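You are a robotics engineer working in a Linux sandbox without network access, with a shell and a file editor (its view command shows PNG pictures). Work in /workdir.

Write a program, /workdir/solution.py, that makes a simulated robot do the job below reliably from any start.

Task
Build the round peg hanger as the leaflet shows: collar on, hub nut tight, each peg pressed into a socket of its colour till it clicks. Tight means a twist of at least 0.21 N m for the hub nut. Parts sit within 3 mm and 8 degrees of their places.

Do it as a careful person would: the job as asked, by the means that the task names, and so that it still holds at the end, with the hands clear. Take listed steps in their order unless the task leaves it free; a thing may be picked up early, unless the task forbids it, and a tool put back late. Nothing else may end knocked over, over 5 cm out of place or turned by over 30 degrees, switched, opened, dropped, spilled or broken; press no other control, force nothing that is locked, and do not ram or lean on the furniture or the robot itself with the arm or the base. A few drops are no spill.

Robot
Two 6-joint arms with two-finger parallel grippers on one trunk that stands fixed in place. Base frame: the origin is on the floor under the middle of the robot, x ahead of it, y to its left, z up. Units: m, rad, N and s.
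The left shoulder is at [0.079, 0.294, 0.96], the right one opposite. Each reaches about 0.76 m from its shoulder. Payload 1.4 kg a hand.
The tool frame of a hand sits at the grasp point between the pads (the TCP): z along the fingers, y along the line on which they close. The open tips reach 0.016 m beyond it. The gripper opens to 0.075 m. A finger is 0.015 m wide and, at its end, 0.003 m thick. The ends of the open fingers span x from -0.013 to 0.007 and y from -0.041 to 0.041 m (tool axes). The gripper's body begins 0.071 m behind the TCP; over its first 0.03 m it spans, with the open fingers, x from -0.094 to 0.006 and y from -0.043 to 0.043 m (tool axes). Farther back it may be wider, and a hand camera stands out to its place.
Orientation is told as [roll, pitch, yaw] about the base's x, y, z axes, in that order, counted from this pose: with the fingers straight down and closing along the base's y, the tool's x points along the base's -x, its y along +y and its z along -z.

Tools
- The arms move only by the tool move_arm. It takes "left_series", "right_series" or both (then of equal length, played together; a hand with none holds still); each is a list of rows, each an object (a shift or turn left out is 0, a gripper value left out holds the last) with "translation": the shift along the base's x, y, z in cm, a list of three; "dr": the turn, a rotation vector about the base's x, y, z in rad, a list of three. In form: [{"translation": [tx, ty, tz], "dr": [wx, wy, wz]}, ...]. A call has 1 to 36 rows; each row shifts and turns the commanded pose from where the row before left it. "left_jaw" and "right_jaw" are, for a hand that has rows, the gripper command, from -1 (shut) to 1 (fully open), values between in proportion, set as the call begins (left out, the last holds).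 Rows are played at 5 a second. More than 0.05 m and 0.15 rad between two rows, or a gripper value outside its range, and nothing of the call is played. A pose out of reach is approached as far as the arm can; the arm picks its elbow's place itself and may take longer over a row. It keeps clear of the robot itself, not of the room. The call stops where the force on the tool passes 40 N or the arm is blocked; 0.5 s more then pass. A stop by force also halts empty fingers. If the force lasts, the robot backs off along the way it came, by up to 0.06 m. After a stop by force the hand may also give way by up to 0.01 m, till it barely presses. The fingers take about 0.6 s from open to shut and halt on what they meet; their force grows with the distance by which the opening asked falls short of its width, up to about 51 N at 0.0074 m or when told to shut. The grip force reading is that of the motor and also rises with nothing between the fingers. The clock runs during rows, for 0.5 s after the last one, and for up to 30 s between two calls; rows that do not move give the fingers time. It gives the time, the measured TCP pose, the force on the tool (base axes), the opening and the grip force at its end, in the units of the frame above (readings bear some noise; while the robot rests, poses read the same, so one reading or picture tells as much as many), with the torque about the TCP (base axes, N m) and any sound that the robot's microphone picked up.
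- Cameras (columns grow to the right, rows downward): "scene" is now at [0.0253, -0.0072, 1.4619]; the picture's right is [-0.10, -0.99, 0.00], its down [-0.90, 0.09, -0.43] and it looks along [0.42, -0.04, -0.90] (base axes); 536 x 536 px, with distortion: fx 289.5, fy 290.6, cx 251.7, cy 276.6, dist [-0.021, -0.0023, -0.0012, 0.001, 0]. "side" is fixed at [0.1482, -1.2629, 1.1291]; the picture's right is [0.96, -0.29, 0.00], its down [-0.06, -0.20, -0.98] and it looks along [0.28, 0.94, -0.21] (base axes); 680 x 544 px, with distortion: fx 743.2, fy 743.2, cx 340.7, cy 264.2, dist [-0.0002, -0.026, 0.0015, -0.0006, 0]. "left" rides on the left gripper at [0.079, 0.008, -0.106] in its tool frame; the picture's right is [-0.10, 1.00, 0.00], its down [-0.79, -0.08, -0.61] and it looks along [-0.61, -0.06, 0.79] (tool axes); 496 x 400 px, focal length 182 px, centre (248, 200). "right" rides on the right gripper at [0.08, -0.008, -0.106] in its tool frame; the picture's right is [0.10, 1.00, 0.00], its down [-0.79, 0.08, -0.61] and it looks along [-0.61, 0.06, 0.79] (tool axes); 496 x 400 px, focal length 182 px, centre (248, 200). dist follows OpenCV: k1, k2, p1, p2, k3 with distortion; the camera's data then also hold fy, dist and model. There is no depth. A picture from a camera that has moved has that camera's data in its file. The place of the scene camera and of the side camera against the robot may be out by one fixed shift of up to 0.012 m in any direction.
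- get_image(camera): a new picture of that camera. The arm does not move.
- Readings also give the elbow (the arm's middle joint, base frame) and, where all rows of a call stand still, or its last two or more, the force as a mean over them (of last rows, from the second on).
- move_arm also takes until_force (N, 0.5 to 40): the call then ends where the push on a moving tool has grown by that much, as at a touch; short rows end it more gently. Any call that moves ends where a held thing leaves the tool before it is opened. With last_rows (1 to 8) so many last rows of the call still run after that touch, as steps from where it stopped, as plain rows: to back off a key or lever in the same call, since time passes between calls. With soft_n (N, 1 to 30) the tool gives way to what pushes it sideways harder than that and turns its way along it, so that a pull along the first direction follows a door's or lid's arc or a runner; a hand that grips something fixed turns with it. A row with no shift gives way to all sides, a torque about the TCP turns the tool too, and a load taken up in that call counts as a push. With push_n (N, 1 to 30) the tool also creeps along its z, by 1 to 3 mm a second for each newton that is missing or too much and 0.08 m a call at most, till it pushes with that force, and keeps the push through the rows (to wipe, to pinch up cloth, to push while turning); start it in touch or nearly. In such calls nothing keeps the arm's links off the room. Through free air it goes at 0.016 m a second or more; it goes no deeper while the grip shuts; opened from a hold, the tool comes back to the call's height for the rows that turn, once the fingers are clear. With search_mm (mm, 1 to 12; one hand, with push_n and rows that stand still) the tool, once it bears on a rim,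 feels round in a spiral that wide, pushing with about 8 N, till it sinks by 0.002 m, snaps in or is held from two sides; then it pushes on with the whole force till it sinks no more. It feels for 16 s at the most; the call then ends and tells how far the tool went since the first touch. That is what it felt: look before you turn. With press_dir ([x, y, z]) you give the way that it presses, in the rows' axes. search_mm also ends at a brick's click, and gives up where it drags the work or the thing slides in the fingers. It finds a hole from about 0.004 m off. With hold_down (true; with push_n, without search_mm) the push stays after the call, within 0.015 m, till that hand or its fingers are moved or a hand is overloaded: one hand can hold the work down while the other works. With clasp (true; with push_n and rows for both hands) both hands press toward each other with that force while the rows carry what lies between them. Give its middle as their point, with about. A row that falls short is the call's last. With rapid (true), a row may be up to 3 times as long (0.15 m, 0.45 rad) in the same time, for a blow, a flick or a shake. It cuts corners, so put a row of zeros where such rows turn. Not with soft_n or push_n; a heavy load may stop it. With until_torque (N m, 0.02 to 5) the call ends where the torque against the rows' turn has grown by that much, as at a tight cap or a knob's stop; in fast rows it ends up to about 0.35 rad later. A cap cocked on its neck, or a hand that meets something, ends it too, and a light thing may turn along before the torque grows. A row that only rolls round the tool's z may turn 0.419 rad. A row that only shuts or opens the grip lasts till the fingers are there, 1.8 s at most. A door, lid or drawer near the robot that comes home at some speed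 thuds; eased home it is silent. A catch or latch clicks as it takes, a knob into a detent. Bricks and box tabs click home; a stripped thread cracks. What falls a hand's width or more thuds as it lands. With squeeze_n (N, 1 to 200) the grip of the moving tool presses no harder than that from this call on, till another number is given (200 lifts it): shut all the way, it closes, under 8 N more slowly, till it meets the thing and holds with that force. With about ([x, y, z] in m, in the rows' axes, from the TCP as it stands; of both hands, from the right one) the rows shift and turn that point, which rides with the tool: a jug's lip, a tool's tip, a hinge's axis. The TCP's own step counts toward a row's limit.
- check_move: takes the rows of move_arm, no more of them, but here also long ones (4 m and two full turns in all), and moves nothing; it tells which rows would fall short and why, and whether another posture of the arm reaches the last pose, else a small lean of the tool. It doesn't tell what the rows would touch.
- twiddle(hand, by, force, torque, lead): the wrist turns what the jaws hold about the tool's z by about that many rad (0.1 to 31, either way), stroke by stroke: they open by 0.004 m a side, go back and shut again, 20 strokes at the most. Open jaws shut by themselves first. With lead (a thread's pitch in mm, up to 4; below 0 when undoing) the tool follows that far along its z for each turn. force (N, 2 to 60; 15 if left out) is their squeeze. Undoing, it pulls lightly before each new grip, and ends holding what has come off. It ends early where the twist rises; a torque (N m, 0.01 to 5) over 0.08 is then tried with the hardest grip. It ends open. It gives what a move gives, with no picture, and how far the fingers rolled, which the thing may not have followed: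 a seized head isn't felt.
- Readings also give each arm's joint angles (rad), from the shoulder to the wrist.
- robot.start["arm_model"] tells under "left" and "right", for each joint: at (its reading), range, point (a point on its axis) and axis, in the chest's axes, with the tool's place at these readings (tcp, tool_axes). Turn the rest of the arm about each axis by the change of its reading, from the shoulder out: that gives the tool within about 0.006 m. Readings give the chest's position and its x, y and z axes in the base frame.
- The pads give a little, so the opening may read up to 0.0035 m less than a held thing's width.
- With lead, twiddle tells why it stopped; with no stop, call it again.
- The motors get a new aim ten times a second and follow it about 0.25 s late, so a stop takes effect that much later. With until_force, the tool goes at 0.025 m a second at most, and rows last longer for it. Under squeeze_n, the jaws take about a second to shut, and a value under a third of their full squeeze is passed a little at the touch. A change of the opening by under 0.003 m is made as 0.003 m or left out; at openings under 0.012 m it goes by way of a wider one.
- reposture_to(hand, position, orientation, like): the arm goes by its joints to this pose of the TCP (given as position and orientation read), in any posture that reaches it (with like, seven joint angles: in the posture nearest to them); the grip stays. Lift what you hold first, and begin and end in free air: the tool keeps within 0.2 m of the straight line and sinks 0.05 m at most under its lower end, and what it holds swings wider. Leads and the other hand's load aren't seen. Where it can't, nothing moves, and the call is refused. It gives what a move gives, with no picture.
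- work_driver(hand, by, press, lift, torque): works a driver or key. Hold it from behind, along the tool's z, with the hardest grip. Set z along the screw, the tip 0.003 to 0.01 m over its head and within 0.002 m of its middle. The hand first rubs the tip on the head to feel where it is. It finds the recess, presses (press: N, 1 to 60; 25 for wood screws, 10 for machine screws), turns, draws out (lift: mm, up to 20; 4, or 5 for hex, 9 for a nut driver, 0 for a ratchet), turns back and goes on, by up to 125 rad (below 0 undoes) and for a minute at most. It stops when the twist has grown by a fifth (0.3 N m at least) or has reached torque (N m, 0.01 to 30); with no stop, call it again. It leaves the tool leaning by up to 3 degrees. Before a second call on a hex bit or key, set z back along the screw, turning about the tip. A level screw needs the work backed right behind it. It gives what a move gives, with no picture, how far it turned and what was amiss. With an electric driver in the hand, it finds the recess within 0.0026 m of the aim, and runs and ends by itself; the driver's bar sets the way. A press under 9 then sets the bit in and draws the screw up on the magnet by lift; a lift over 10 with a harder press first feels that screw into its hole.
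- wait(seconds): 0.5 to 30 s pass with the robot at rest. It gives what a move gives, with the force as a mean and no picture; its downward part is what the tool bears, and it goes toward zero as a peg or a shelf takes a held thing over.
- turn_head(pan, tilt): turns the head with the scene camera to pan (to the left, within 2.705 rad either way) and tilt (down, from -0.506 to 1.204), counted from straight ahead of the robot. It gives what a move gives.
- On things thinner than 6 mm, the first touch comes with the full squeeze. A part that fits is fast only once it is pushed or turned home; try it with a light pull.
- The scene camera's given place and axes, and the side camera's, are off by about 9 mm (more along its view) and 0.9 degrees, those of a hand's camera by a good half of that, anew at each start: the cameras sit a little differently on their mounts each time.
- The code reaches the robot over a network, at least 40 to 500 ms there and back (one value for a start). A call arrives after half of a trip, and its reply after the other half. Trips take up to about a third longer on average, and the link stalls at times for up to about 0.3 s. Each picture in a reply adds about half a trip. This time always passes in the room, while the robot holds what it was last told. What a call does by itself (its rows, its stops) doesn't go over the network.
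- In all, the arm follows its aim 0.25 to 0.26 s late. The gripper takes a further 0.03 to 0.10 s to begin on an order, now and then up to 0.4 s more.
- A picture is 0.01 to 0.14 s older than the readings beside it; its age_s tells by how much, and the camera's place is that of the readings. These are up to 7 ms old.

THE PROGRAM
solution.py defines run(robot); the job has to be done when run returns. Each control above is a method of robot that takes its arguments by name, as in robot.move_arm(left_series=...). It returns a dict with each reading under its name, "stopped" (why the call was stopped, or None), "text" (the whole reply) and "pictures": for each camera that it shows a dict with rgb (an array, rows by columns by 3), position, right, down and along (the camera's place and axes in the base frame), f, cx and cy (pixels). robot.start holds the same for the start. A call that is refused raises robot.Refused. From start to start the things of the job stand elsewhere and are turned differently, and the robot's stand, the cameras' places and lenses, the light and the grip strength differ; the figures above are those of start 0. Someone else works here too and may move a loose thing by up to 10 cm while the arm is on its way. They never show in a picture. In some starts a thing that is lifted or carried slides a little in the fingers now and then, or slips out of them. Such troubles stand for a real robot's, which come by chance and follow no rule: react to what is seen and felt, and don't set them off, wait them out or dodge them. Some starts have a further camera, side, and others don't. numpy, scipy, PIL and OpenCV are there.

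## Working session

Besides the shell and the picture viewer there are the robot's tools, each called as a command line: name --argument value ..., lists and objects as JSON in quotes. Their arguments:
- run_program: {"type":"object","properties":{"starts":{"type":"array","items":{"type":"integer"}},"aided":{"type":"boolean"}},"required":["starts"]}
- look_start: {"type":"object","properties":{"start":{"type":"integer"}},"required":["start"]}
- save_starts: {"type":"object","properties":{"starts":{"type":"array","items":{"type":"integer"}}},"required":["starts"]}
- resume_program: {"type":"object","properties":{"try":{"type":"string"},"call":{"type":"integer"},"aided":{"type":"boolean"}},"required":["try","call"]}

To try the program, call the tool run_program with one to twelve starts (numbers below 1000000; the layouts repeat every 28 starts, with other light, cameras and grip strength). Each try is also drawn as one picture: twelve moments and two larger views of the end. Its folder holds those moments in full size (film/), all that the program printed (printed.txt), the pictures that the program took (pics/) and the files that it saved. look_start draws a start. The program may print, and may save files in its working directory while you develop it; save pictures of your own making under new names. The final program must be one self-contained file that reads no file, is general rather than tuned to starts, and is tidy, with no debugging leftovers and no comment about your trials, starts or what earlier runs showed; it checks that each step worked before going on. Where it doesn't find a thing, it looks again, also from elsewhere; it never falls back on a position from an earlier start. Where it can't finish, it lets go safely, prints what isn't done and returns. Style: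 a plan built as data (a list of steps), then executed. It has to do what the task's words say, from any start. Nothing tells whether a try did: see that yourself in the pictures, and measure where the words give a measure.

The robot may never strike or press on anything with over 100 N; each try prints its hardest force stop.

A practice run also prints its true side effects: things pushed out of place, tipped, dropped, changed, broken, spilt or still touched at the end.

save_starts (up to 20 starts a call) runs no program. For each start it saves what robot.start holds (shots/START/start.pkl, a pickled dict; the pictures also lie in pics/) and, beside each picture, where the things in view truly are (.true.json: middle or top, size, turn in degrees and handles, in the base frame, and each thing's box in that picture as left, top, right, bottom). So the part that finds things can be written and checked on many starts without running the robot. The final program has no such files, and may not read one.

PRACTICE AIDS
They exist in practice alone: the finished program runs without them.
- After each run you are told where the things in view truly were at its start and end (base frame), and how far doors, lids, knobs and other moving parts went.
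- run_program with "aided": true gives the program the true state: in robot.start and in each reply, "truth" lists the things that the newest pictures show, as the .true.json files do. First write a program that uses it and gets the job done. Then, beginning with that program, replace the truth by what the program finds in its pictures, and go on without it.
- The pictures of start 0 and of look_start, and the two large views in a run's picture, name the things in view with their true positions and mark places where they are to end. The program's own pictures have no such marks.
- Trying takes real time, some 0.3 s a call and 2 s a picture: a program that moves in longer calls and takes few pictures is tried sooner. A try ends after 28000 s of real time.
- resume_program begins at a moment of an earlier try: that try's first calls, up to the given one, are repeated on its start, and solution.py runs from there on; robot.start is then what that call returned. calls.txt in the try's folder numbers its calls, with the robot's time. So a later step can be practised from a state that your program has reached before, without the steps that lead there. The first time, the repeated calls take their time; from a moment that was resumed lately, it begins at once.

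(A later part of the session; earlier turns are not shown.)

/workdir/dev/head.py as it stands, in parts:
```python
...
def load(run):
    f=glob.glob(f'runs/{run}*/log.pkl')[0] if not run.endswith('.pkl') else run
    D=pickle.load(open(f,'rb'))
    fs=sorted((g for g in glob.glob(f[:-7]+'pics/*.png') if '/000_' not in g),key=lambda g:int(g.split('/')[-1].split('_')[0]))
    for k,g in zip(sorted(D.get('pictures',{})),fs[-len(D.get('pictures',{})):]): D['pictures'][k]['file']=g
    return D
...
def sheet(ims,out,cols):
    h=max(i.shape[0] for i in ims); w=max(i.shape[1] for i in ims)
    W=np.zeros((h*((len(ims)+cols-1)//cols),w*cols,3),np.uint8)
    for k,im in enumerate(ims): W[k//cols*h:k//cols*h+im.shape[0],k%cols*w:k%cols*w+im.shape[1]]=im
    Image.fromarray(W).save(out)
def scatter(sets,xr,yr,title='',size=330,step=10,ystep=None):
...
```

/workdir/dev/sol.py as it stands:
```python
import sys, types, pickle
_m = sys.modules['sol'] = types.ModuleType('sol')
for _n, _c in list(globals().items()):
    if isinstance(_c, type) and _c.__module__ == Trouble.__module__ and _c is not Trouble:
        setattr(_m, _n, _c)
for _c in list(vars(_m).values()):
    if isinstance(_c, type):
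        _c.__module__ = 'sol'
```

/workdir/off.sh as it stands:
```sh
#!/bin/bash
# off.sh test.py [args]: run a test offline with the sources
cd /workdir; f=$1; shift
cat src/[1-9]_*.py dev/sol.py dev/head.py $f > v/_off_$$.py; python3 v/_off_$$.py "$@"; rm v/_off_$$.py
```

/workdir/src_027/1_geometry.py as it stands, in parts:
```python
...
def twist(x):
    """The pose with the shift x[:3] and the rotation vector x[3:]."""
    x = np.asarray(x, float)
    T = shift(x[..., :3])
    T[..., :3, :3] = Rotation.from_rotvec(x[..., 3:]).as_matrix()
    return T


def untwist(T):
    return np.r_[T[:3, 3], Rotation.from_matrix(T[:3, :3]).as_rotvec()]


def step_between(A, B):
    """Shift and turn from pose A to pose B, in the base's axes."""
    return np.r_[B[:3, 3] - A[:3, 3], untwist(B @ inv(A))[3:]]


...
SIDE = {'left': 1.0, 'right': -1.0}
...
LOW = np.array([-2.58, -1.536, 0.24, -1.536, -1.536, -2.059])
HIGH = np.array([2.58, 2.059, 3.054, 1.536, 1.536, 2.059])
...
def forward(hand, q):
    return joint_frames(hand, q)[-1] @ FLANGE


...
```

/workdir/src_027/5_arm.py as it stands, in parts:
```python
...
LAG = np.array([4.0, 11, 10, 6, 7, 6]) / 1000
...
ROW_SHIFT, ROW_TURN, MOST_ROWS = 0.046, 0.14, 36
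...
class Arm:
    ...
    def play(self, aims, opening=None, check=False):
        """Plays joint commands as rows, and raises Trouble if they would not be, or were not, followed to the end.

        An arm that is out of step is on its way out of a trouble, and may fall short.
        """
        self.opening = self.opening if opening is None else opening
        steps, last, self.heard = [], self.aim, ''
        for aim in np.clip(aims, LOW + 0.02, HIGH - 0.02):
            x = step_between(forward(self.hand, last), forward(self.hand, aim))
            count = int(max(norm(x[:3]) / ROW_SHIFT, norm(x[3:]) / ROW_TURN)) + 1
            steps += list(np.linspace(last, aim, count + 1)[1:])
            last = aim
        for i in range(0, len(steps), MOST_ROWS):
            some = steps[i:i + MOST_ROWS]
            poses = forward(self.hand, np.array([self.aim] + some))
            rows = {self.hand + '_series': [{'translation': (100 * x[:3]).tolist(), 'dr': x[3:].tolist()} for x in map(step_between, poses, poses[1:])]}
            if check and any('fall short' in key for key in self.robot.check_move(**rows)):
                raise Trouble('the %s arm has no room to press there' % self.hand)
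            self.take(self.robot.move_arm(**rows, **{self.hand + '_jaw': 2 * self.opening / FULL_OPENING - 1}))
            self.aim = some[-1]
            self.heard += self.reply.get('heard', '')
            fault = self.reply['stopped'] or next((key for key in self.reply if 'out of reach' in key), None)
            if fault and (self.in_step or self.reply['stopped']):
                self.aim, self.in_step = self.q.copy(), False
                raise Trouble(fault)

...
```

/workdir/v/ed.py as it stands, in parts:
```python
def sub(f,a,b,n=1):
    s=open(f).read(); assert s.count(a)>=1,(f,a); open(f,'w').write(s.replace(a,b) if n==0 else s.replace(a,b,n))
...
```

```bash
cd /workdir && cat dev/head.py | head -60; cat v/f2.py | head -30; cat > v/g1.py <<'EOF'
D=load(sys.argv[1]); a,b=int(sys.argv[2]),int(sys.argv[3])
np.set_printoptions(precision=1,suppress=True,linewidth=220)
for m in D['moves']:
    if a<=m['call']<=b:
        print(m['call'],m['who'][:6],len(m['aims']),'daim',(m['aims'][-1]-m['a0'])*1000,'dq',(m['q']-m['q0'])*1000,'lead',(m['aims'][-1]-m['q'])*1000,'F',m['force'])
print(np.degrees(m['q']))
EOF
./off.sh v/g1.py 027_start509 211 260 | sed 's/  */ /g'
```

```text
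import pickle,json,time,glob,sys
from PIL import Image
np.set_printoptions(precision=2,suppress=True,linewidth=220)
C=json.load(open('dev/centres.json'))
def truth(s):
    T={}
    for f in glob.glob(f'shots/{s}/pics/*.true.json'):
        d=json.load(open(f))
        for t in (d if isinstance(d,list) else d.get('things',d)):
            if 'hub' in t['name']: T[t['name'][4:]]=np.array(t['centre'])
    return T
COL=[dict(r='red',b='blue',w='white',y='yellow')[c] for c in 'yyyrrrybbbrbwwwwww']
def centre(s): return np.array([C[str(s%28)][0]-.005,C[str(s%28)][1],.748])
def note(*a): print(*a)
def keep(s): pass
def load(run):
    f=glob.glob(f'runs/{run}*/log.pkl')[0] if not run.endswith('.pkl') else run
    D=pickle.load(open(f,'rb'))
    fs=sorted((g for g in glob.glob(f[:-7]+'pics/*.png') if '/000_' not in g),key=lambda g:int(g.split('/')[-1].split('_')[0]))
    for k,g in zip(sorted(D.get('pictures',{})),fs[-len(D.get('pictures',{})):]): D['pictures'][k]['file']=g
    return D
def rgb_of(p): return cv2.imdecode(p['png'],1) if 'png' in p else np.array(Image.open(p['file']).convert('RGB'))
def picture(D,n):
    p=dict(D['pictures'][n]); p['rgb']=rgb_of(p); return p
def sights(D,want=None):
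    out=[]
    for call,n,s in D['sights']:
        if want is not None and n not in want: continue
        s=pickle.loads(s); s.number=n
        for p in s.work.parts: p.shape=SHAPES[p.kind]
        if n in D['pictures']:
            s.view=View(picture(D,n)); s.balance()
            out.append(s)
    return out
def draw(s,scale=2,crop=None,edges=True):
    im=cv2.resize(np.clip(s.view.rgb,0,255).astype(np.uint8),None,fx=scale,fy=scale,interpolation=cv2.INTER_CUBIC)
    if edges:
        P,n,i,o,ow=s.paint().edges(2.5)
        for u,v in (s.view.pixels(P)+.5)*scale-.5: im[int(round(v)),int(round(u))]=(255,0,255)
    if crop is not None:
        l,t,r,b=[int(c*scale) for c in crop]; im=im[max(t,0):b,max(l,0):r]
    return im
def sheet(ims,out,cols):
    h=max(i.shape[0] for i in ims); w=max(i.shape[1] for i in ims)
    W=np.zeros((h*((len(ims)+cols-1)//cols),w*cols,3),np.uint8)
    for k,im in enumerate(ims): W[k//cols*h:k//cols*h+im.shape[0],k%cols*w:k%cols*w+im.shape[1]]=im
    Image.fromarray(W).save(out)
def scatter(sets,xr,yr,title='',size=330,step=10,ystep=None):
    im=np.full((size,size,3),255,np.uint8)
    f=lambda x,y:(int((x-xr[0])/(xr[1]-xr[0])*size),int(size-(y-yr[0])/(yr[1]-yr[0])*size))
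    ystep=ystep or step
    for x in np.arange(np.ceil(xr[0]/step),xr[1]/step)*step: cv2.line(im,f(x,yr[0]),f(x,yr[1]),(120,)*3 if abs(x)<1e-9 else (225,)*3)
    for y in np.arange(np.ceil(yr[0]/ystep),yr[1]/ystep)*ystep: cv2.line(im,f(xr[0],y),f(xr[1],y),(120,)*3 if abs(y)<1e-9 else (225,)*3)
    for (xs,ys),c in zip(sets,[(220,0,0),(0,0,220),(0,150,0),(200,120,0),(150,0,150),(0,150,150)]*3):
        for x,y in zip(xs,ys): cv2.circle(im,f(x,y),1,c,-1)
    cv2.putText(im,title,(4,14),0,.45,(0,0,0)); cv2.rectangle(im,(0,0),(size-1,size-1),(0,0,0))
    return im
def revive(blob,pic):
    s=pickle.loads(blob); s.view=View({**pic,'rgb':rgb_of(pic)})
    for p in s.work.parts: p.shape=SHAPES[p.kind]
D=load(sys.argv[1]); M={m['call']:m for m in D['moves']}
for c in map(int,sys.argv[2:]):
    m=M[c]; h=m['hand']
    print(c,m['who'],len(m['aims']),'pos0',forward(h,m['q0'])[:3,3]*1000,'->',forward(h,m['q'])[:3,3]*1000,'aim',forward(h,m['aims'][-1])[:3,3]*1000,'lead',((m['aims'][-1]-m['q'])*1000).round(),'F',m['force'],'w %.1f'%(m['width']*1000))
211 glide 16 daim [-480.5 -823.6 874. -192.8 243.1 427.6] dq [-472.4 -835.2 857.7 -173.5 231.7 420.9] lead [ -6.2 -12.1 33.6 -35.7 7.6 4.9] F [0.0, 1.8, 1.0]
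213 glide 9 daim [ -3.6 174.6 242. -380.5 -20.9 6.3] dq [ -6.5 147.9 244. -375.1 -8.6 7.2] lead [ -3.3 14.6 31.6 -41.1 -4.7 3.9] F [1.1, 0.4, 3.1]
215 glide 3 daim [ 11.6 20.4 18.1 -38.8 15.4 -16.8] dq [ 5.3 17.4 24.3 -42.6 5.3 -5.4] lead [ 2.9 17.6 25.4 -37.3 5.3 -7.4] F [-0.1, 0.0, 2.8]
217 glide 1 daim [ 4. 4. -6.3 -2.7 -4.2 2.9] dq [ 3.3 2.9 0.1 -4.8 -1.8 0. ] lead [ 3.6 18.7 19. -35.1 2.9 -4.5] F [-0.6, -0.6, 2.1]
219 glide 1 daim [ -3. -8.4 0.1 2.1 -1.8 -11.9] dq [-1.7 -1.5 0.3 -0.3 1.5 -6.8] lead [ 2.4 11.8 18.8 -32.7 -0.3 -9.6] F [0.1, -0.4, 0.8]
221 glide 1 daim [-1.7 -1.5 0.3 0.2 1.5 4.5] dq [-0.3 -0.1 -0.1 0. -0. 0.2] lead [ 1. 10.4 19.2 -32.5 1.2 -5.3] F [-0.1, -0.1, 0.3]
223 glide 1 daim [-0.3 -0.1 -0.1 0.2 -0. 0.2] dq [0. 0. 0. 0. 0. 0.] lead [ 0.7 10.3 19.1 -32.4 1.1 -5.1] F [-0.6, -0.1, -1.2]
225 glide 1 daim [0. 0. 0. 0.1 0. 0. ] dq [0. 0. 0. 0. 0. 0.] lead [ 0.7 10.3 19.1 -32.3 1.1 -5.1] F [-1.1, -0.3, -1.1]
227 touch_ 6 daim [ 0. 26.2 4.5 31.8 2.1 0.2] dq [ 0.1 5.1 0.2 8.3 0.4 -0.4] lead [ 0.6 31.4 23.4 -8.8 2.8 -4.6] F [-0.8, -1.0, 4.2]
229 glide 3 daim [ 5.2 -47.1 -20. -30.7 -9.8 17.8] dq [ 4.2 -6.5 -7.2 -2. -5.9 7.2] lead [ 1.6 -9.2 10.6 -37.4 -1. 6. ] F [0.5, -0.7, -2.8]
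231 glide 1 daim [ -2.2 6.1 3.4 6.3 3.4 -19.2] dq [-0.8 0.3 -1.5 0.4 0.6 -7.1] lead [ 0.1 -3.4 15.5 -31.5 1.9 -6.1] F [2.8, 0.5, -1.7]
233 glide 1 daim [-0.8 0.3 -1.5 1.3 0.6 18.5] dq [ 0.2 0.1 -0. 0.1 -0.4 5.3] lead [ -0.8 -3.2 14. -30.3 2.9 7.2] F [0.1, 0.4, -1.9]
235 glide 1 daim [ 0.2 0.1 -0. 0.4 -0.4 0.9] dq [ 0.6 -0.6 -0.1 -0.4 0.2 3.9] lead [ -1.2 -2.5 14.1 -29.4 2.3 4.1] F [2.3, 0.6, -1.4]
237 glide 1 daim [ 0.6 -0.6 -0.1 -0.6 0.2 -3.5] dq [ 0.1 0.2 -0.1 -0.1 0. -0.1] lead [ -0.7 -3.4 14.1 -29.9 2.4 0.7] F [-1.0, -0.4, -1.0]
239 glide 1 daim [ 0.1 0.2 -0.1 0.1 0. -0.1] dq [-0. -0.1 -0.2 0. -0. 0. ] lead [ -0.6 -3. 14.1 -29.9 2.4 0.7] F [0.0, -0.1, -1.9]
241 touch_ 6 daim [-0. 46.7 4.3 29.3 2.2 0.1] dq [ 0. 12.1 0.2 9.2 1.6 0.8] lead [-0.7 31.6 18.3 -9.7 3.1 -0. ] F [-2.4, -0.6, 3.2]
243 glide 2 daim [ -4.6 -48.8 12.8 -37.6 5.4 0.7] dq [ -3.8 -11. 8.3 -9.1 7. 0.4] lead [ -1.5 -6.3 22.7 -38.2 1.5 0.3] F [3.7, 2.4, -0.9]
245 glide 1 daim [-4.2 6.3 -6. -2.3 -3.5 0.4] dq [ -1.4 -0.1 0.6 -11.9 -2.2 -0.1] lead [ -4.3 0.1 16.1 -28.6 0.2 0.8] F [3.8, 2.0, -1.3]
247 glide 1 daim [ 3.4 -0.1 0.6 -1.3 -2.2 16.8] dq [ 2.7 -0.1 -0.3 2.1 -0.5 10.8] lead [ -3.6 0.2 17. -32. -1.5 6.8] F [2.7, 1.9, -1.6]
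249 glide 1 daim [ 2.7 -0.1 -0.3 0.8 -0.5 -4.8] dq [ 0.7 0.3 -0.2 -0.2 0.4 0.5] lead [ -1.6 -0.2 17. -31. -2.4 1.5] F [3.5, 0.8, -1.9]
251 glide 1 daim [ 0.7 0.3 -0.2 -0.1 0.4 0.5] dq [ 1. 0.1 -0.1 -0. -0.4 -0.4] lead [ -1.9 -0. 16.8 -31.1 -1.6 2.4] F [2.5, -0.6, -2.1]
253 glide 1 daim [ 1. 0.1 -0.1 0.1 -0.4 -0.4] dq [0. 0. 0. 0. 0. 0.] lead [ -0.9 0.1 16.7 -31. -2. 2. ] F [1.8, 0.9, -1.2]
255 touch_ 6 daim [ 0. 37.4 4.5 30.5 2.2 0.1] dq [-2.2 7.2 -1.7 12.1 0.9 1.8] lead [ 1.3 30.3 22.9 -12.5 -0.7 0.3] F [-6.5, -1.2, 2.8]
257 press 19 daim [ 0.2 -29.5 22.5 -19.9 -1.8 -20.3] dq [ -1.5 -4.1 16.5 -33.1 -3.3 -10.2] lead [ 3. 4.9 29. 0.6 0.8 -9.8] F [-0.3, 0.1, 0.3]
260 press 12 daim [ 0.6 39.7 9.2 -65.8 1.7 -1.7] dq [ 0.8 27.9 10.3 -41.4 -1.4 -5.5] lead [ 2.7 16.7 27.9 -23.7 3.9 -6. ] F [-1.6, -0.4, 3.8]
[-48.7 12.7 91. 75.2 3.4 4. ]
```

```bash
cd /workdir && cat > v/g2.py <<'EOF'
np.set_printoptions(precision=0,suppress=True,linewidth=220)
for r in sorted(glob.glob('runs/025*/log.pkl')+glob.glob('runs/027*/log.pkl')+glob.glob('runs/022*/log.pkl')):
    D=pickle.load(open(r,'rb')); out=''
    for h in SIDE:
        L=[[[],[]] for j in range(6)]
        for m in D['moves']:
            if m['hand']==h and m['who']=='glide' and len(m['aims'])>3:
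                d=m['aims'][-1]-m['aims'][-2]; d2=m['aims'][-1]-m['aims'][-4]; lead=(m['aims'][-1]-m['q'])*1000
                for j in range(6):
                    if abs(d2[j])>.015 and d[j]*d2[j]>0: L[j][int(d2[j]>0)].append(lead[j])
        f=lambda j:'%3.0f,%3.0f'%tuple(np.median(x) if x else np.nan for x in L[j])
        out+=' %s '%h[0]+' |'.join(f(j) for j in range(6))
    print(r[14:-8],out)
EOF
./off.sh v/g2.py 2>/dev/null
```

```text
140  l  -2,  4 |nan, 12 |-13, 10 |-11, 10 | -8,  4 | -5,  3 r  -7,  3 |-13, 16 |-19,  1 | -6, 12 | -8,  8 | -6,  6
142  l  -6,  5 |-16, 12 |-17,  9 |-12,  7 | -6, 11 | -4,nan r   4,  9 |-10, 24 |-37, -5 | -4, 24 |nan,  4 |-12,  8
144  l  -2,  9 |-17, 15 |-13,  8 | -7,  9 |-11,  7 |-11,  4 r  -6,  3 |-24,  4 | -4, 21 |-16, 11 |nan,  8 | -5, 12
147  l  -6,  6 |-14, 10 |-13,  9 | -7, 14 | -6,  2 |-12,  8 r  -8,  2 |-12,  9 |-11, -3 |  6,  8 |-10,  5 | -7,  9
149  l  -6,  5 |-12, 14 | -8,  7 | -9,  2 | -5, 14 | -8,  7 r  -7,  4 |-11, 22 |-13, 10 |-20,  4 | -7,  7 | -8,  6
154  l  -0,nan | -9,  9 |-11,  9 | -8, 11 |nan,  6 | -5,  5 r   1,  8 |-15,  8 |-16, -1 |  8, 12 |-10, 10 |-12,  2
160  l  -1, 12 |-18,  5 |  8, 17 |-17, -3 | -9,  6 |-10,  7 r  -9,  2 |-21,  9 | 41, 14 |-10,  1 | -6,  3 | -5,  9
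161  l  -3,nan |nan,nan |nan,nan |nan,nan |nan,nan |nan,  8 r  -4,  6 | -9, 11 | -9, 10 |-12,  9 | -8,nan |-11,  4
165  l nan,  2 |nan,nan |nan,nan |nan,nan |nan,nan | -6,nan r  -2,  5 | -7, 16 |-24,  2 | -2, 12 | -8, 12 |nan, 10
166  l  -2,  3 |-14, 15 |-17,  5 | -8,  9 | -8,  8 | -5,  7 r  -2,  8 |-17, 11 |-13, 12 |-12,  5 | -8,  8 | -5,  5
168  l  -4,  8 |-10, 15 |-20,  1 | -5,nan | -3,  8 | -8,  7 r  -2,  1 | -5, 22 |-31, -6 |  2, 17 | -8,  9 | -2,  7
172  l  -5,  4 |-13, 16 |-11,  3 | -7,  2 | -9,  7 | -6,  4 r  -6,  2 |-15, 18 |-24,  7 | -3, 16 | -5,  9 | -6, 10
175  l  -4,  3 |-19,  5 | -8, 14 |-10, 11 |nan, 10 | -9,  6 r  -3,  2 | -9, 10 |-14,  5 | -5, 14 | -9,  8 |-10,  7
191  l  -8,  5 |-13, 13 |-38, 12 |-12, 11 | -7,nan | -4,  7 r   4, 10 |-18, 21 |-16,  9 |-22,  3 | -6,  2 | -7,  4
205  l -11,  0 |-12, 12 | -6,  9 |-10,  0 |  1,  9 | -4,  9 r nan,  3 |-14, 13 |-20, -4 |  3, 19 | -3,  4 |-10,  8
210  l  -1,  3 |-12,  7 |-11,  7 | -7,  3 |-11,  3 | -6,  6 r  -7,  4 |-13, 12 |-10,  3 | -2,  9 |-12,  8 | -9, 11
216  l  -2,  5 |-12, 20 |-15, 14 |-24,  5 | -8,  7 | -6,  6 r  -3,  5 |-12, 12 |nan,  6 | -5,  6 |-10,  2 | -7,  6
221  l -17,  3 |-29, 12 |nan,  2 | -2,nan |nan, 11 | -2,  8 r  -7,  4 |-14,  8 | -1,  8 | -7,  6 |-11,  8 | -5,  9
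385  l nan,nan |nan,nan |nan,nan |nan,nan |nan,nan |nan,nan r  -4, -0 |nan, 12 |-11,  5 |-10,  9 | -7,  4 | -2,  6
413  l  -6,  1 |-18,  9 |-16,  4 | -5, 14 | -8, 11 | -6,  5 r  -5,  4 |-13, 11 |-10,  8 |-11,  6 | -8,  2 | -6,  9
504  l  -2,  9 |-27, 10 |-32,  9 |-12, 10 |-14,nan | -9,  6 r  -8,  2 |-15, 12 |  1, 11 |-12, -5 | -8,  9 | -5,  6
507  l -10,  3 |-19, 14 |-20,  2 | -1,  9 | -6,  9 | -4,  8 r -10, -3 |-11, 15 |-10, 17 |-18,  4 | -5, 10 | -0, 10
508  l  -5,  3 |-13, 16 |-24,  6 | -6, 12 | -6,  8 | -3,  7 r  -3,  8 |-10, 16 |-21,  4 | -8, 11 | -6,  6 | -7,  8
509  l nan,  2 |-15, 15 |nan, 10 | -5,  7 |nan,  7 | -3,  6 r  -7,  2 |-16, 16 |  2, 30 |-35,-14 |  0,  8 | -7,  7
511  l  -5,  8 |-14, 10 |-24,  5 | -3, 19 | -5,nan |-11,  6 r  -6,  4 |-10,  9 |-13,  0 |  3, 11 |nan,nan |  1, 14
513  l  -5,  7 |-15,  8 | -3,  8 | -7,  8 |-18,  4 | -9,  6 r  -7,  4 |-12, 19 |-21, 10 |-15,  6 |nan,  5 | -2,  9
518  l  -1,  4 | -9, 13 | -9,  6 | -8,  8 |nan,  6 | -4,  4 r  -6,  4 |-11, 13 | -8,  8 | -7,  2 | -8,  7 | -8,  6
519  l  -3,  5 |-15, 12 | -7,  4 | -2, 10 | -7,nan | -5,  3 r  -9,  2 |-20, 11 | 11, 21 |-15,-12 | -9,  7 |nan,  5
524  l  -5,  3 |-10, 18 |-10, 13 |-22,  2 |nan,  8 | -8,  9 r -11,  1 | -4, 15 |nan,  5 | -9,  8 |nan,  8 | -5,  6
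525  l  -8,nan |nan,nan |nan,nan |nan, 10 |nan,nan |nan,  4 r  -8, -2 |nan,  9 |-17,  5 | -4, 17 |-11,  8 | -1,  9
529  l  -5,  8 |-12, 16 |nan,  6 |-11, 11 | -6,  7 |-14,  8 r  -4,  7 |-18,  5 | -8,  4 |  6,  9 | -5,  8 | -1, 10
530  l  -1,  9 |-19, 13 | -2, 15 |-14, 10 | -9,  7 | -7,  6 r  -8,  5 |-19,  5 | -3, 12 | -4,  5 | -7,  7 | -1, 10
```

```bash
cd /workdir && cat > v/g3.py <<'EOF'
ims=[]
for r,h in (('027_start509','right'),('027_start519','right'),('022_start142','right'),('027_start504','left')):
    D=load(r)
    for j in (1,2,3,4):
        S=[[[],[]],[[],[]]]
        for m in D['moves']:
            if m['hand']==h and m['who']=='glide' and len(m['aims'])>1:
                d=m['aims'][-1]-m['aims'][-2]; d2=m['aims'][-1]-m['aims'][max(-4,-len(m['aims']))]; lead=(m['aims'][-1]-m['q'])*1000
                if abs(d2[j])>.008 and d[j]*d2[j]>0:
                    S[int(d2[j]>0)][0].append(m['call']); S[int(d2[j]>0)][1].append(lead[j])
        ims.append(scatter(S,(0,1000),(-60,60),'%s %s J%d'%(r[-3:],h[0],j+1),size=300,step=200,ystep=20))
sheet(ims,'v/a.png',4)
EOF
./off.sh v/g3.py
```

```text
(no output)
```

View /workdir/v/a.png

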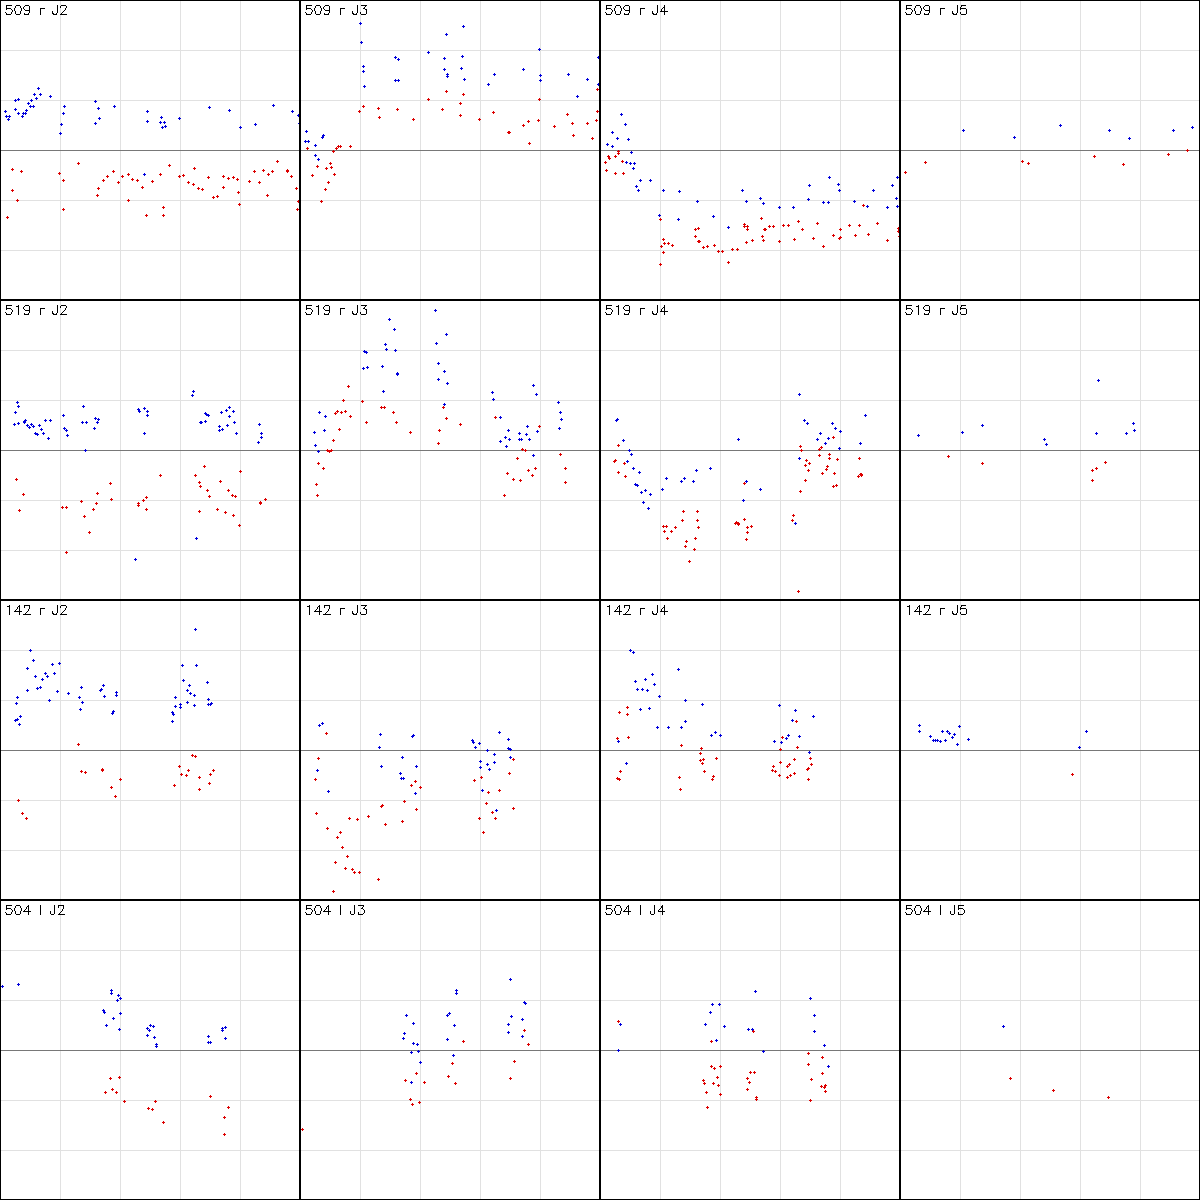

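```bash
cd /workdir && ls runs/027_start509 | head -20; sed -n 70,80p runs/027_start509/calls.txt | cut -c1-400; ./off.sh v/g1.py 027_start509 60 100 | sed 's/  */ /g' | cut -c1-200
```

```text
calls.txt
film
film.png
log.pkl
notes.txt
pics
printed.txt
solution.py
70 134.2 s move_arm
71 135.6 s move_arm
72 137.8 s move_arm
73 138.0 s get_image
74 145.0 s move_arm
75 145.2 s get_image
76 147.4 s move_arm
77 147.6 s get_image
78 149.0 s move_arm
79 149.2 s get_image
80 150.4 s move_arm
60 glide 7 daim [ -9.8 155.4 104.3 -234. 11. 15.5] dq [ -3.9 126.5 104.6 -231.9 1.4 4.4] lead [-4.1 20.1 -3.6 -0.4 6.6 5.3] F [0.4, 0.5, 1.4]
62 glide 3 daim [ -3.5 20. 7.4 -25.6 -11.2 0.5] dq [ -2.9 25.5 6.8 -24.5 -1.3 2.4] lead [-4.7 14.6 -3.1 -1.5 -3.3 3.4] F [-4.1, -1.0, 2.4]
64 glide 1 daim [ -3. -6.5 -7. 4.5 5. -16.8] dq [-1.8 -0.2 0.4 -1.9 0.3 -9. ] lead [ -5.9 8.3 -10.5 4.9 1.3 -4.4] F [-3.3, -0.9, -0.6]
66 touch_ 6 daim [ 3.2 33.1 5.4 -11.4 -5.2 3.4] dq [ 1.4 23.6 -0.1 -3. -3.2 0.4] lead [-4.1 17.8 -4.9 -3.4 -0.7 -1.4] F [-2.6, 0.1, 2.0]
68 press 10 daim [ 1.7 -38.5 30. -39.4 10. 12.3] dq [ 1. -6.5 19.1 -30.1 2.7 4.5] lead [ -3.3 -14.2 6. -12.7 6.5 6.4] F [4.5, 2.9, -1.1]
70 let_go 3 daim [ 3.3 14.2 -6. 12.7 -6.5 -6.4] dq [ 1.2 -1.9 5.2 -4.9 -0.3 0.4] lead [-1.2 1.9 -5.2 4.9 0.3 -0.4] F [2.8, 0.4, 0.0]
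71 glide 3 daim [ -1.4 -67.8 -47.3 97.8 2. -0.1] dq [ -2.2 -57.1 -32. 88.5 -0. 0.1] lead [ -0.4 -8.8 -20.5 14.2 2.3 -0.5] F [0.0, 0.6, -2.7]
72 glide 7 daim [ 177. -433. 330.4 -25.8 -128.9 -255.8] dq [ 171.1 -427.5 305.6 -10.5 -118.8 -242.3] lead [ 5.5 -14.3 4.3 -1.1 -7.8 -14. ] F [4.5, 1.4, 1.2]
74 glide 29 daim [-116.8 252.4 -309.4 246.5 389.5 2512.1] dq [-106.6 223.6 -289.9 239.2 373.6 2495.1] lead [ -4.7 14.5 -15.3 6.2 8.1 3. ] F [-4.0, -1.4, -0.6]
76 glide 6 daim [ -1.9 93.2 158.9 -236.4 3.3 -4.2] dq [ -2.5 94.1 138.5 -225.7 2.2 -1.7] lead [-4. 13.6 5.2 -4.5 9.2 0.4] F [0.0, 0.8, 2.4]
78 glide 2 daim [ 9.1 41. 42.7 -85.8 3.2 4.5] dq [ 1.5 40. 42. -81.1 6.7 4.1] lead [ 3.5 14.6 5.9 -9.2 5.7 0.9] F [-2.1, 0.0, 2.5]
80 glide 1 daim [-1.8 6.6 -7.5 -5.6 -4. -3.5] dq [ 1.3 8.4 0.9 -5.6 -0.6 0. ] lead [ 0.5 12.8 -2.5 -9.2 2.3 -2.6] F [-2.2, -0.5, 1.3]
81 grip 3 daim [0. 0. 0. 0. 0. 0.] dq [ 1.5 -0.1 -0.1 -5. 0.1 -0.5] lead [-1. 12.9 -2.4 -4.2 2.2 -2.1] F [-1.0, -0.6, 2.3]
82 press 27 daim [ 14.5 22.6 -0.5 2. -516. -3430.6] dq [ 8.9 0.1 6.8 -5.6 -521.3 -3422.7] lead [ 4.6 35.4 -9.7 3.3 7.6 -10. ] F [-4.1, -2.7, 4.5]
83 let_go 3 daim [ -4.6 -35.4 9.7 -3.3 -7.6 10. ] dq [-0.5 -1.7 3.4 -3. -0.1 0.4] lead [ 0.5 1.7 -3.4 3. 0.1 -0.4] F [1.9, 0.7, 0.9]
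84 glide 27 daim [ -14. 9.6 -16.8 7.4 512. 3422. ] dq [ -10.3 -3.3 -4.3 0.1 517. 3415.4] lead [ -3.2 14.6 -15.9 10.4 -4.9 6.3] F [-4.1, -0.8, 0.5]
86 grip 3 daim [0. 0. 0. 0. 0. 0.] dq [ 0.4 3.5 -5.5 6.9 -0.3 4. ] lead [ -3.6 11.1 -10.4 3.5 -4.5 2.2] F [-1.7, -0.4, 0.9]
87 press 27 daim [ 16.3 27.8 9.1 -3.9 -505.3 -3429.6] dq [ 8.3 2.1 2.9 0.2 -513.1 -3412.8] lead [ 4.4 36.9 -4.2 -0.6 3.3 -14.6] F [-5.1, -3.6, 4.1]
88 let_go 3 daim [ -4.4 -36.9 4.2 0.6 -3.3 14.6] dq [-0. -1.7 -1. 1.1 -1.6 -1.9] lead [ 0. 1.7 1. -1.1 1.6 1.9] F [1.5, 0.9, -0.7]
89 glide 27 daim [ -13.4 11.4 -11.8 4.9 508.8 3420.7] dq [ -10.2 -2.7 -3.3 8.8 513.3 3414.2] lead [-3.2 15.8 -7.5 -4.9 -2.9 8.4] F [-5.8, -1.3, 0.8]
91 glide 1 daim [ 2.7 5. 4.5 0.7 13. 24.3] dq [ 1.7 4.6 -0.3 -1.3 6.3 24.4] lead [-2.1 16.2 -2.7 -3. 3.9 8.3] F [-1.8, -0.5, 1.5]
92 grip 3 daim [0. 0. 0. 0. 0. 0.] dq [0.3 0.6 0.1 0.3 0.3 3. ] lead [-2.4 15.6 -2.8 -3.2 3.6 5.3] F [-2.3, -0.5, 1.3]
93 press 27 daim [ 15.5 23.4 9.3 -17.1 -520.7 -3463. ] dq [ 9. -1. 8.2 -12.8 -519.8 -3448. ] lead [ 4.1 40. -1.7 -7.6 2.7 -9.7] F [-5.6, -4.5, 5.8]
94 let_go 3 daim [ -4.1 -40. 1.7 7.6 -2.7 9.7] dq [ 1.9 -1.7 -1.8 3.5 -1.7 2. ] lead [-1.9 1.7 1.8 -3.5 1.7 -2. ] F [1.4, -0.2, 0.3]
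95 glide 27 daim [ -13. 14.7 -9.6 -2.2 511.8 3428.3] dq [ -12.9 -2.2 5.3 -9.8 518.2 3416.8] lead [ -2. 18.7 -13.2 4. -4.7 9.4] F [-5.1, -0.7, 0.5]
97 grip 3 daim [0. 0. 0. 0. 0. 0.] dq [-0.1 4.1 -7. 6.8 0.3 5. ] lead [-1.9 14.6 -6.2 -2.8 -4.9 4.4] F [-0.3, 0.3, 1.2]
98 press 27 daim [ 16.2 27.5 8.3 -5.5 -508.4 -3435.7] dq [ 8.9 3.3 1.6 -0. -513.6 -3419.1] lead [ 5.3 38.8 0.5 -8.2 0.3 -12.2] F [-2.1, -1.3, 4.0]
99 let_go 3 daim [ -5.3 -38.8 -0.5 8.2 -0.3 12.2] dq [-0.5 -1.9 -1.3 3.5 -1.5 -0.2] lead [ 0.5 1.9 1.3 -3.5 1.5 0.2] F [1.1, -0.7, 0.3]
100 glide 27 daim [ -11.2 13.6 -7.2 -2.4 508.7 3427.1] dq [ -6.9 -2.1 -0.5 -0.5 513.2 3416.4] lead [-3.8 17.5 -5.5 -5.3 -3. 10.9] F [-7.7, -2.8, 1.3]
[-48.7 12.7 91. 75.2 3.4 4. ]
```

```bash
cd /workdir && cat > v/g4.py <<'EOF'
def rows_of(m):
    h=m['hand']; steps,last=[],m['a0']
    for aim in np.clip(m['aims'],LOW+.02,HIGH-.02):
        x=step_between(forward(h,last),forward(h,aim)); count=int(max(norm(x[:3])/ROW_SHIFT,norm(x[3:])/ROW_TURN))+1
        steps+=list(np.linspace(last,aim,count+1)[1:]); last=aim
    P=forward(h,np.array([m['a0']]+steps))
    return np.array(list(map(step_between,P,P[1:])))
ims=[]
for r,h in (('027_start509','right'),('027_start519','right'),('022_start142','right'),('025_start168','right')):
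    D=load(r); M=[m for m in D['moves'] if m['hand']==h and m['call']<640]
    obs=[];cum={k:np.zeros(3) for k in (1e-5,1e-4,5e-4,1e-3)}; C_={k:[] for k in cum}
    for m in M:
        X=rows_of(m)[:,:3]
        for k in cum: cum[k]=cum[k]+(np.round(X/k)*k-X).sum(0); C_[k].append(np.r_[m['call'],cum[k]*1000])
        if m['who']=='glide' and len(m['aims'])>2:
            way=np.sign(m['aims'][-1]-m['aims'][-3])
            obs.append(np.r_[m['call'],(forward(h,m['q']+way*LAG)-forward(h,m['aims'][-1]))[:3,3]*1000])
    obs=np.array(obs)
    for a in range(3):
        ims.append(scatter([(obs[:,0],obs[:,1+a])]+[(np.array(C_[k])[:,0],np.array(C_[k])[:,1+a]) for k in (1e-4,5e-4,1e-3)],(0,640),(-15,15),'%s %s'%(r[-3:],'xyz'[a]),size=300,step=200,ystep=5))
sheet(ims,'v/a.png',6)
EOF
./off.sh v/g4.py
```

```text
(no output)
```

View /workdir/v/a.png

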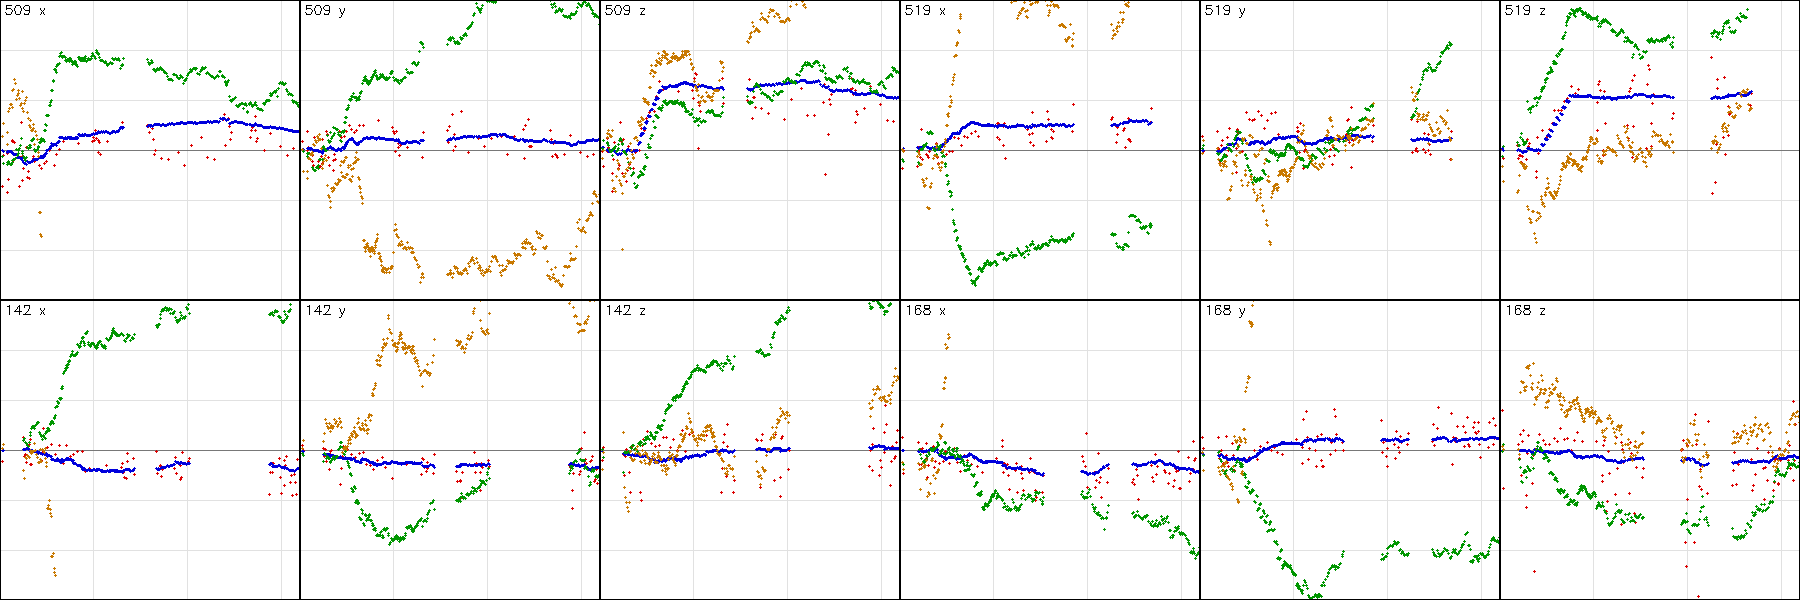

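```bash
cd /workdir && python3 - <<'EOF'
s=open('v/g4.py').read()
s=s.replace("X=rows_of(m)[:,:3]","X=rows_of(m)[:,3:]").replace("(1e-5,1e-4,5e-4,1e-3)","(1e-4,1e-3,2e-3)").replace("(1e-4,5e-4,1e-3)","(1e-4,1e-3,2e-3)")
s=s.replace("cum={k:np.zeros(3)","cum={k:np.eye(4)")
s=s.replace("for k in cum: cum[k]=cum[k]+(np.round(X/k)*k-X).sum(0); C_[k].append(np.r_[m['call'],cum[k]*1000])",
"""for k in cum:
            for x in X: cum[k]=twist(np.r_[0,0,0,np.round(x/k)*k])@cum[k]@twist(np.r_[0,0,0,-x])
            C_[k].append(np.r_[m['call'],untwist(cum[k])[3:]*1000])""")
s=s.replace("(forward(h,m['q']+way*LAG)-forward(h,m['aims'][-1]))[:3,3]*1000","step_between(forward(h,m['aims'][-1]),forward(h,m['q']+way*LAG))[3:]*1000").replace("(-15,15)","(-45,45)").replace("ystep=5","ystep=15")
open('v/g5.py','w').write(s)
EOF
./off.sh v/g5.py
```

```text
(no output)
```

View /workdir/v/a.png

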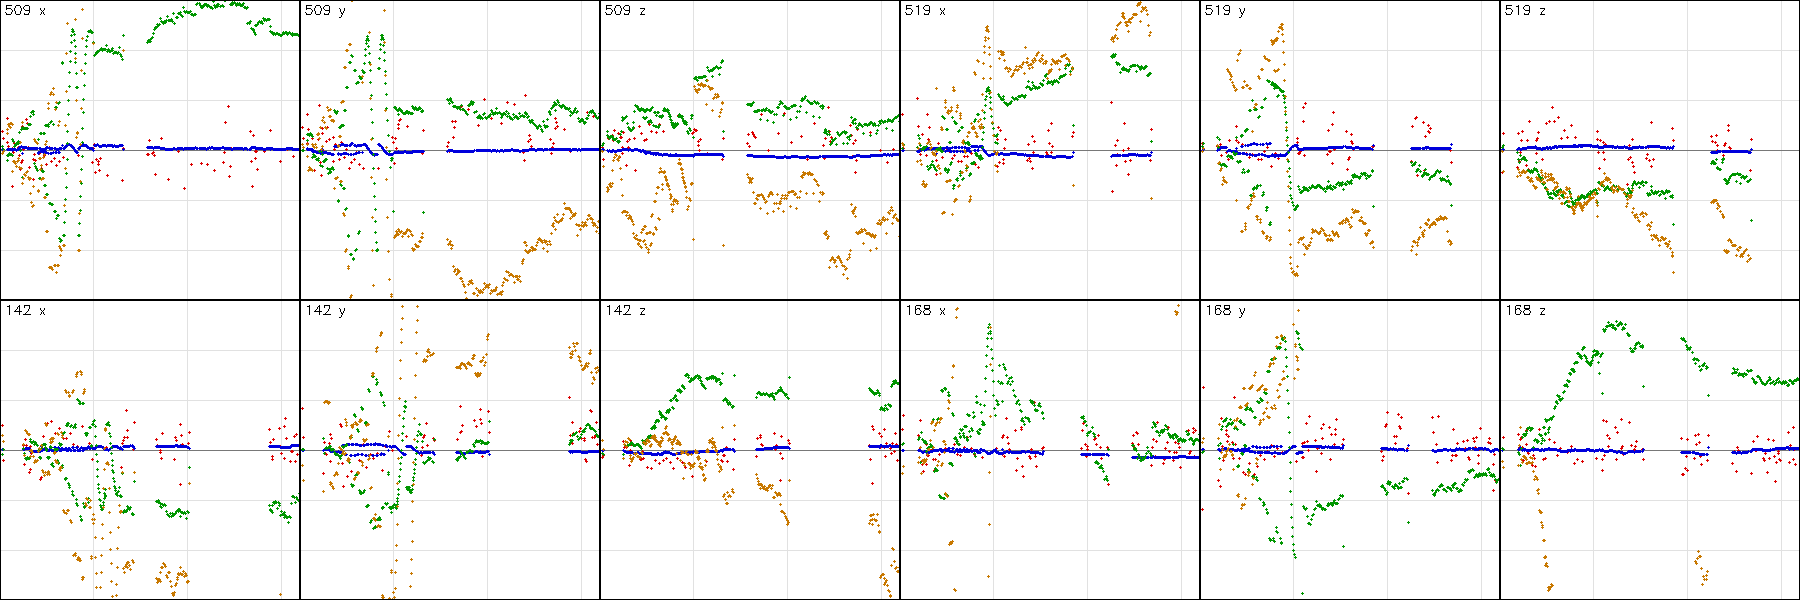

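```bash
cd /workdir && python3 - <<'EOF'
exec(open('v/ed.py').read())
sub('src/5_arm.py',"""            poses = forward(self.hand, np.array([self.aim] + some))
""","""            poses = forward(self.hand, np.array([self.aim] + some))
            # The robot takes shifts in tenths of a millimetre; finer ones would add up to a drift of its command.
            poses[:, :3, 3] = poses[:, :3, 3].round(4)
""")
EOF
./n.sh 027_start525 36 116 | cut -c1-150; cat v/e5.py
```

```text
 36 80 look 0 [181 1016] [181 1217] jump [-0.1 -0.5 -0.3] wheel [0.1 -0.3 -0. ]
 36 80 off [-0.4 0.8 -7.1] lean [0.8 0.2]
 37 84 press 3.0 [0.2, 1.2, 2.0]
 38 84 look 0 [177 941] [178 1205] jump [-0.1 0.5 -0.2] wheel [0.2 -0.3 -0.5]
 38 84 off [0.3 0.2 -31.2] lean [-0.1 -0. ]
 38 84 pressed [0.3 0.2 0.3]
 42 92 look 0 [725 610] [790 808] jump [-1.8 1.3 0.3] wheel [0.3 0.2 0.5]
 42 92 seat collar 0 high -0.8 fit 0.59
 42 92 == hub nut on
 44 97 head [364 186] [501 324] wheel [2.1 -1.2 3.3]
 46 103 look 0 [137 0] [236 0] jump [1.4 -0.1 -2.2] wheel [2.1 -1.2 3.3]
 46 103 find nut [-144. -204.] fit 0.61 [-155.9 -200.6 9. ] axis [-100. 0. 0.]
 48 110 look 0 [497 8] [706 9] jump [-2. -0.1 -0.9] wheel [1.4 -1.3 -5.1]
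 48 110 find nut [-144. -204.] fit 0.52 [-158.4 -204.7 7. ] axis [-80.8 12.4 57.7] two
 48 110 way nut right cost 33.9 [-152. -205.7 2.4] to bench None tilt 75 hold [12.1 0. 12.2]
 50 126 look 0 [71 142] [123 187] jump [3.3 0.3 3.1] wheel [1.1 -0.7 -9.5]
 50 126 again fit 1.00 [0. 0. 0.]
 52 129 look 0 [69 0] [98 0] jump [-3.3 0.9 4.6] wheel [1.1 -0.7 -9.5]
 52 129 again fit 1.00 [0. 0. 0.]
 54 132 nudge [2.8 -4.3 -8.5] -> [2.5 -3.8 -8.4]
 55 133 nudge [2.5 -3.8 -8.4] -> [2.1 -3.6 -8.3]
 56 134 nudge [2.1 -3.6 -8.3] -> [2.7 -3.7 -8.5]
 57 135 nudge [2.7 -3.7 -8.5] -> [2.9 -3.7 -9. ]
 58 136 nudge [2.9 -3.7 -9. ] -> [2.9 -3.6 -9. ]
 58 136 TROUBLE something keeps the right hand from its place
 60 141 way nut right cost 39.1 [-152. -205.7 2.4] to bench None tilt 75 hold [12.1 0. 12.2]
 62 150 look 0 [78 119] [116 162] jump [3.1 0.3 -4.7] wheel [1. -0.5 -8.8]
 62 150 again fit 1.00 [0. 0. 0.]
 64 153 look 0 [64 0] [94 0] jump [-1.7 1.7 2.5] wheel [1. -0.5 -8.8]
 64 153 again fit 1.00 [0. 0. 0.]
 66 156 nudge [0.6 -1.9 -6.4] -> [0.5 -1.7 -6.3]
 67 157 nudge [0.5 -1.7 -6.3] -> [0.6 -1.7 -6.6]
 68 158 nudge [0.6 -1.7 -6.6] -> [0.7 -1.7 -6.6]
 69 159 nudge [0.7 -1.7 -6.6] -> [0.9 -1.6 -6.5]
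 70 160 nudge [0.9 -1.6 -6.5] -> [1.1 -1.7 -6.9]
 71 161 nudge [1.1 -1.7 -6.9] -> [1.1 -1.6 -7. ]
 72 162 nudge [1.1 -1.6 -7. ] -> [1.6 -1.8 -7.1]
 73 163 nudge [1.6 -1.8 -7.1] -> [1.1 -2. -7.4]
 73 163 TROUBLE something keeps the right hand from its place
 75 169 way nut right cost 44.0 [-152. -205.7 2.4] to bench None tilt 75 hold [12.1 0. 12.2]
 77 178 look 0 [75 126] [114 160] jump [0.4 0.4 -1.6] wheel [1.1 1.3 -9.3]
 77 178 again fit 1.00 [0. 0. 0.]
 79 181 look 0 [70 0] [105 0] jump [-2.8 -0.3 5.7] wheel [1.1 1.3 -9.3]
 79 181 again fit 1.00 [0. 0. 0.]
 81 184 nudge [-2.6 -3.9 -11.6] -> [-0.1 -3.5 -11.8]
 81 184 TROUBLE something keeps the right hand from its place
 83 190 way nut right cost 49.2 [-152. -205.7 2.4] to bench None tilt 75 hold [12.1 0. 12.2]
 85 198 look 0 [85 121] [124 171] jump [3.6 -1.3 -5.9] wheel [0.7 1. -3. ]
 85 198 again fit 1.00 [0. 0. 0.]
 87 201 look 0 [70 0] [90 0] jump [-1.4 1.6 2.2] wheel [0.7 1. -3. ]
 87 201 again fit 1.00 [0. 0. 0.]
 89 204 nudge [1.7 -2.9 -6.6] -> [1.7 -2.3 -6.7]
 90 205 nudge [1.7 -2.3 -6.7] -> [1.4 -2.2 -6.7]
 91 206 nudge [1.4 -2.2 -6.7] -> [2. -2. -6.7]
 92 207 nudge [2. -2. -6.7] -> [2.5 -2.2 -6.9]
 93 208 nudge [2.5 -2.2 -6.9] -> [2.8 -2. -6.9]
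 94 209 nudge [2.8 -2. -6.9] -> [2.5 -2.3 -7.2]
 95 210 nudge [2.5 -2.3 -7.2] -> [2.8 -2.4 -7.6]
 96 211 nudge [2.8 -2.4 -7.6] -> [2.8 -2.4 -7.5]
 96 211 TROUBLE something keeps the right hand from its place
 98 217 way nut right cost 54.1 [-152. -205.7 2.4] to bench None tilt 75 hold [12.1 0. 12.2]
100 225 look 0 [83 130] [119 169] jump [0.7 -1.3 -3. ] wheel [0.4 0.7 -2.2]
100 225 again fit 1.00 [0. 0. 0.]
102 228 look 0 [74 0] [109 0] jump [-3.5 1.7 10.1] wheel [0.4 0.7 -2.2]
102 228 again fit 1.00 [0. 0. 0.]
104 231 nudge [0.4 -6.1 -14.3] -> [2.6 -5.5 -14.6]
104 231 TROUBLE something keeps the right hand from its place
107 238 way nut right cost 59.7 [-152. -205.7 2.4] to bench None tilt 75 hold [12.1 0. 12.2]
109 246 look 0 [85 72] [127 159] jump [4.9 -4.7 -4.3] wheel [0.8 3.3 -0.4]
109 246 look 1 [82 113] [120 160] jump [3.8 -1.9 -9.8] wheel [0.2 1. 0.2]
109 246 again fit 1.00 [0. 0. 0.]
111 249 look 0 [64 0] [103 0] jump [-1.9 1.9 7.8] wheel [0.2 1. 0.2]
111 249 again fit 1.00 [0. 0. 0.]
113 252 nudge [1.5 -2.8 -11.8] -> [2.4 -2.4 -11.7]
113 252 TROUBLE something keeps the right hand from its place
113 252 == letting go
def note(*a): pass
D=load('025_start385')
last={n:b for c,n,b in D['sights']}
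s=revive(last[52],D['pictures'][52]); arm=s.arm; W=s.work; arm.correct(s.tool())
room=Room(W,W.parts[1])
for m in D['moves']:
    if 49<=m['call']<=56:
        T=arm.tool(m['q']); H=hand_points(arm.hand,m['width']); g,f=room.gaps(apply(T,H)); P=apply(inv(T),room.tops); k=box_gap(BODY_ENDS,P).argmin()
        print(m['call'],m['who'],'tcp',(inv(W.bench)@T)[:3,3]*1000,'aim-q',(arm.tool(m['aims'][-1])-T)[:3,3]*1000,m['force'],m['torque'],'gap %.1f'%(g.min()*1000),H[g.argmin()]*1000,'floor %.1f'%(f.min()*1000),'top',P[k]*1000,'nut',apply(inv(T)@W.where(W.parts[1]),W.parts[1].shape.middle)*1000)
        for t in D['truth'].get(m['call'],[]):
            if norm(np.array(t['centre'])[:2]-[.22,-.36])<.06: print('      ',t['name'],t['centre'],t['tilt'])
```

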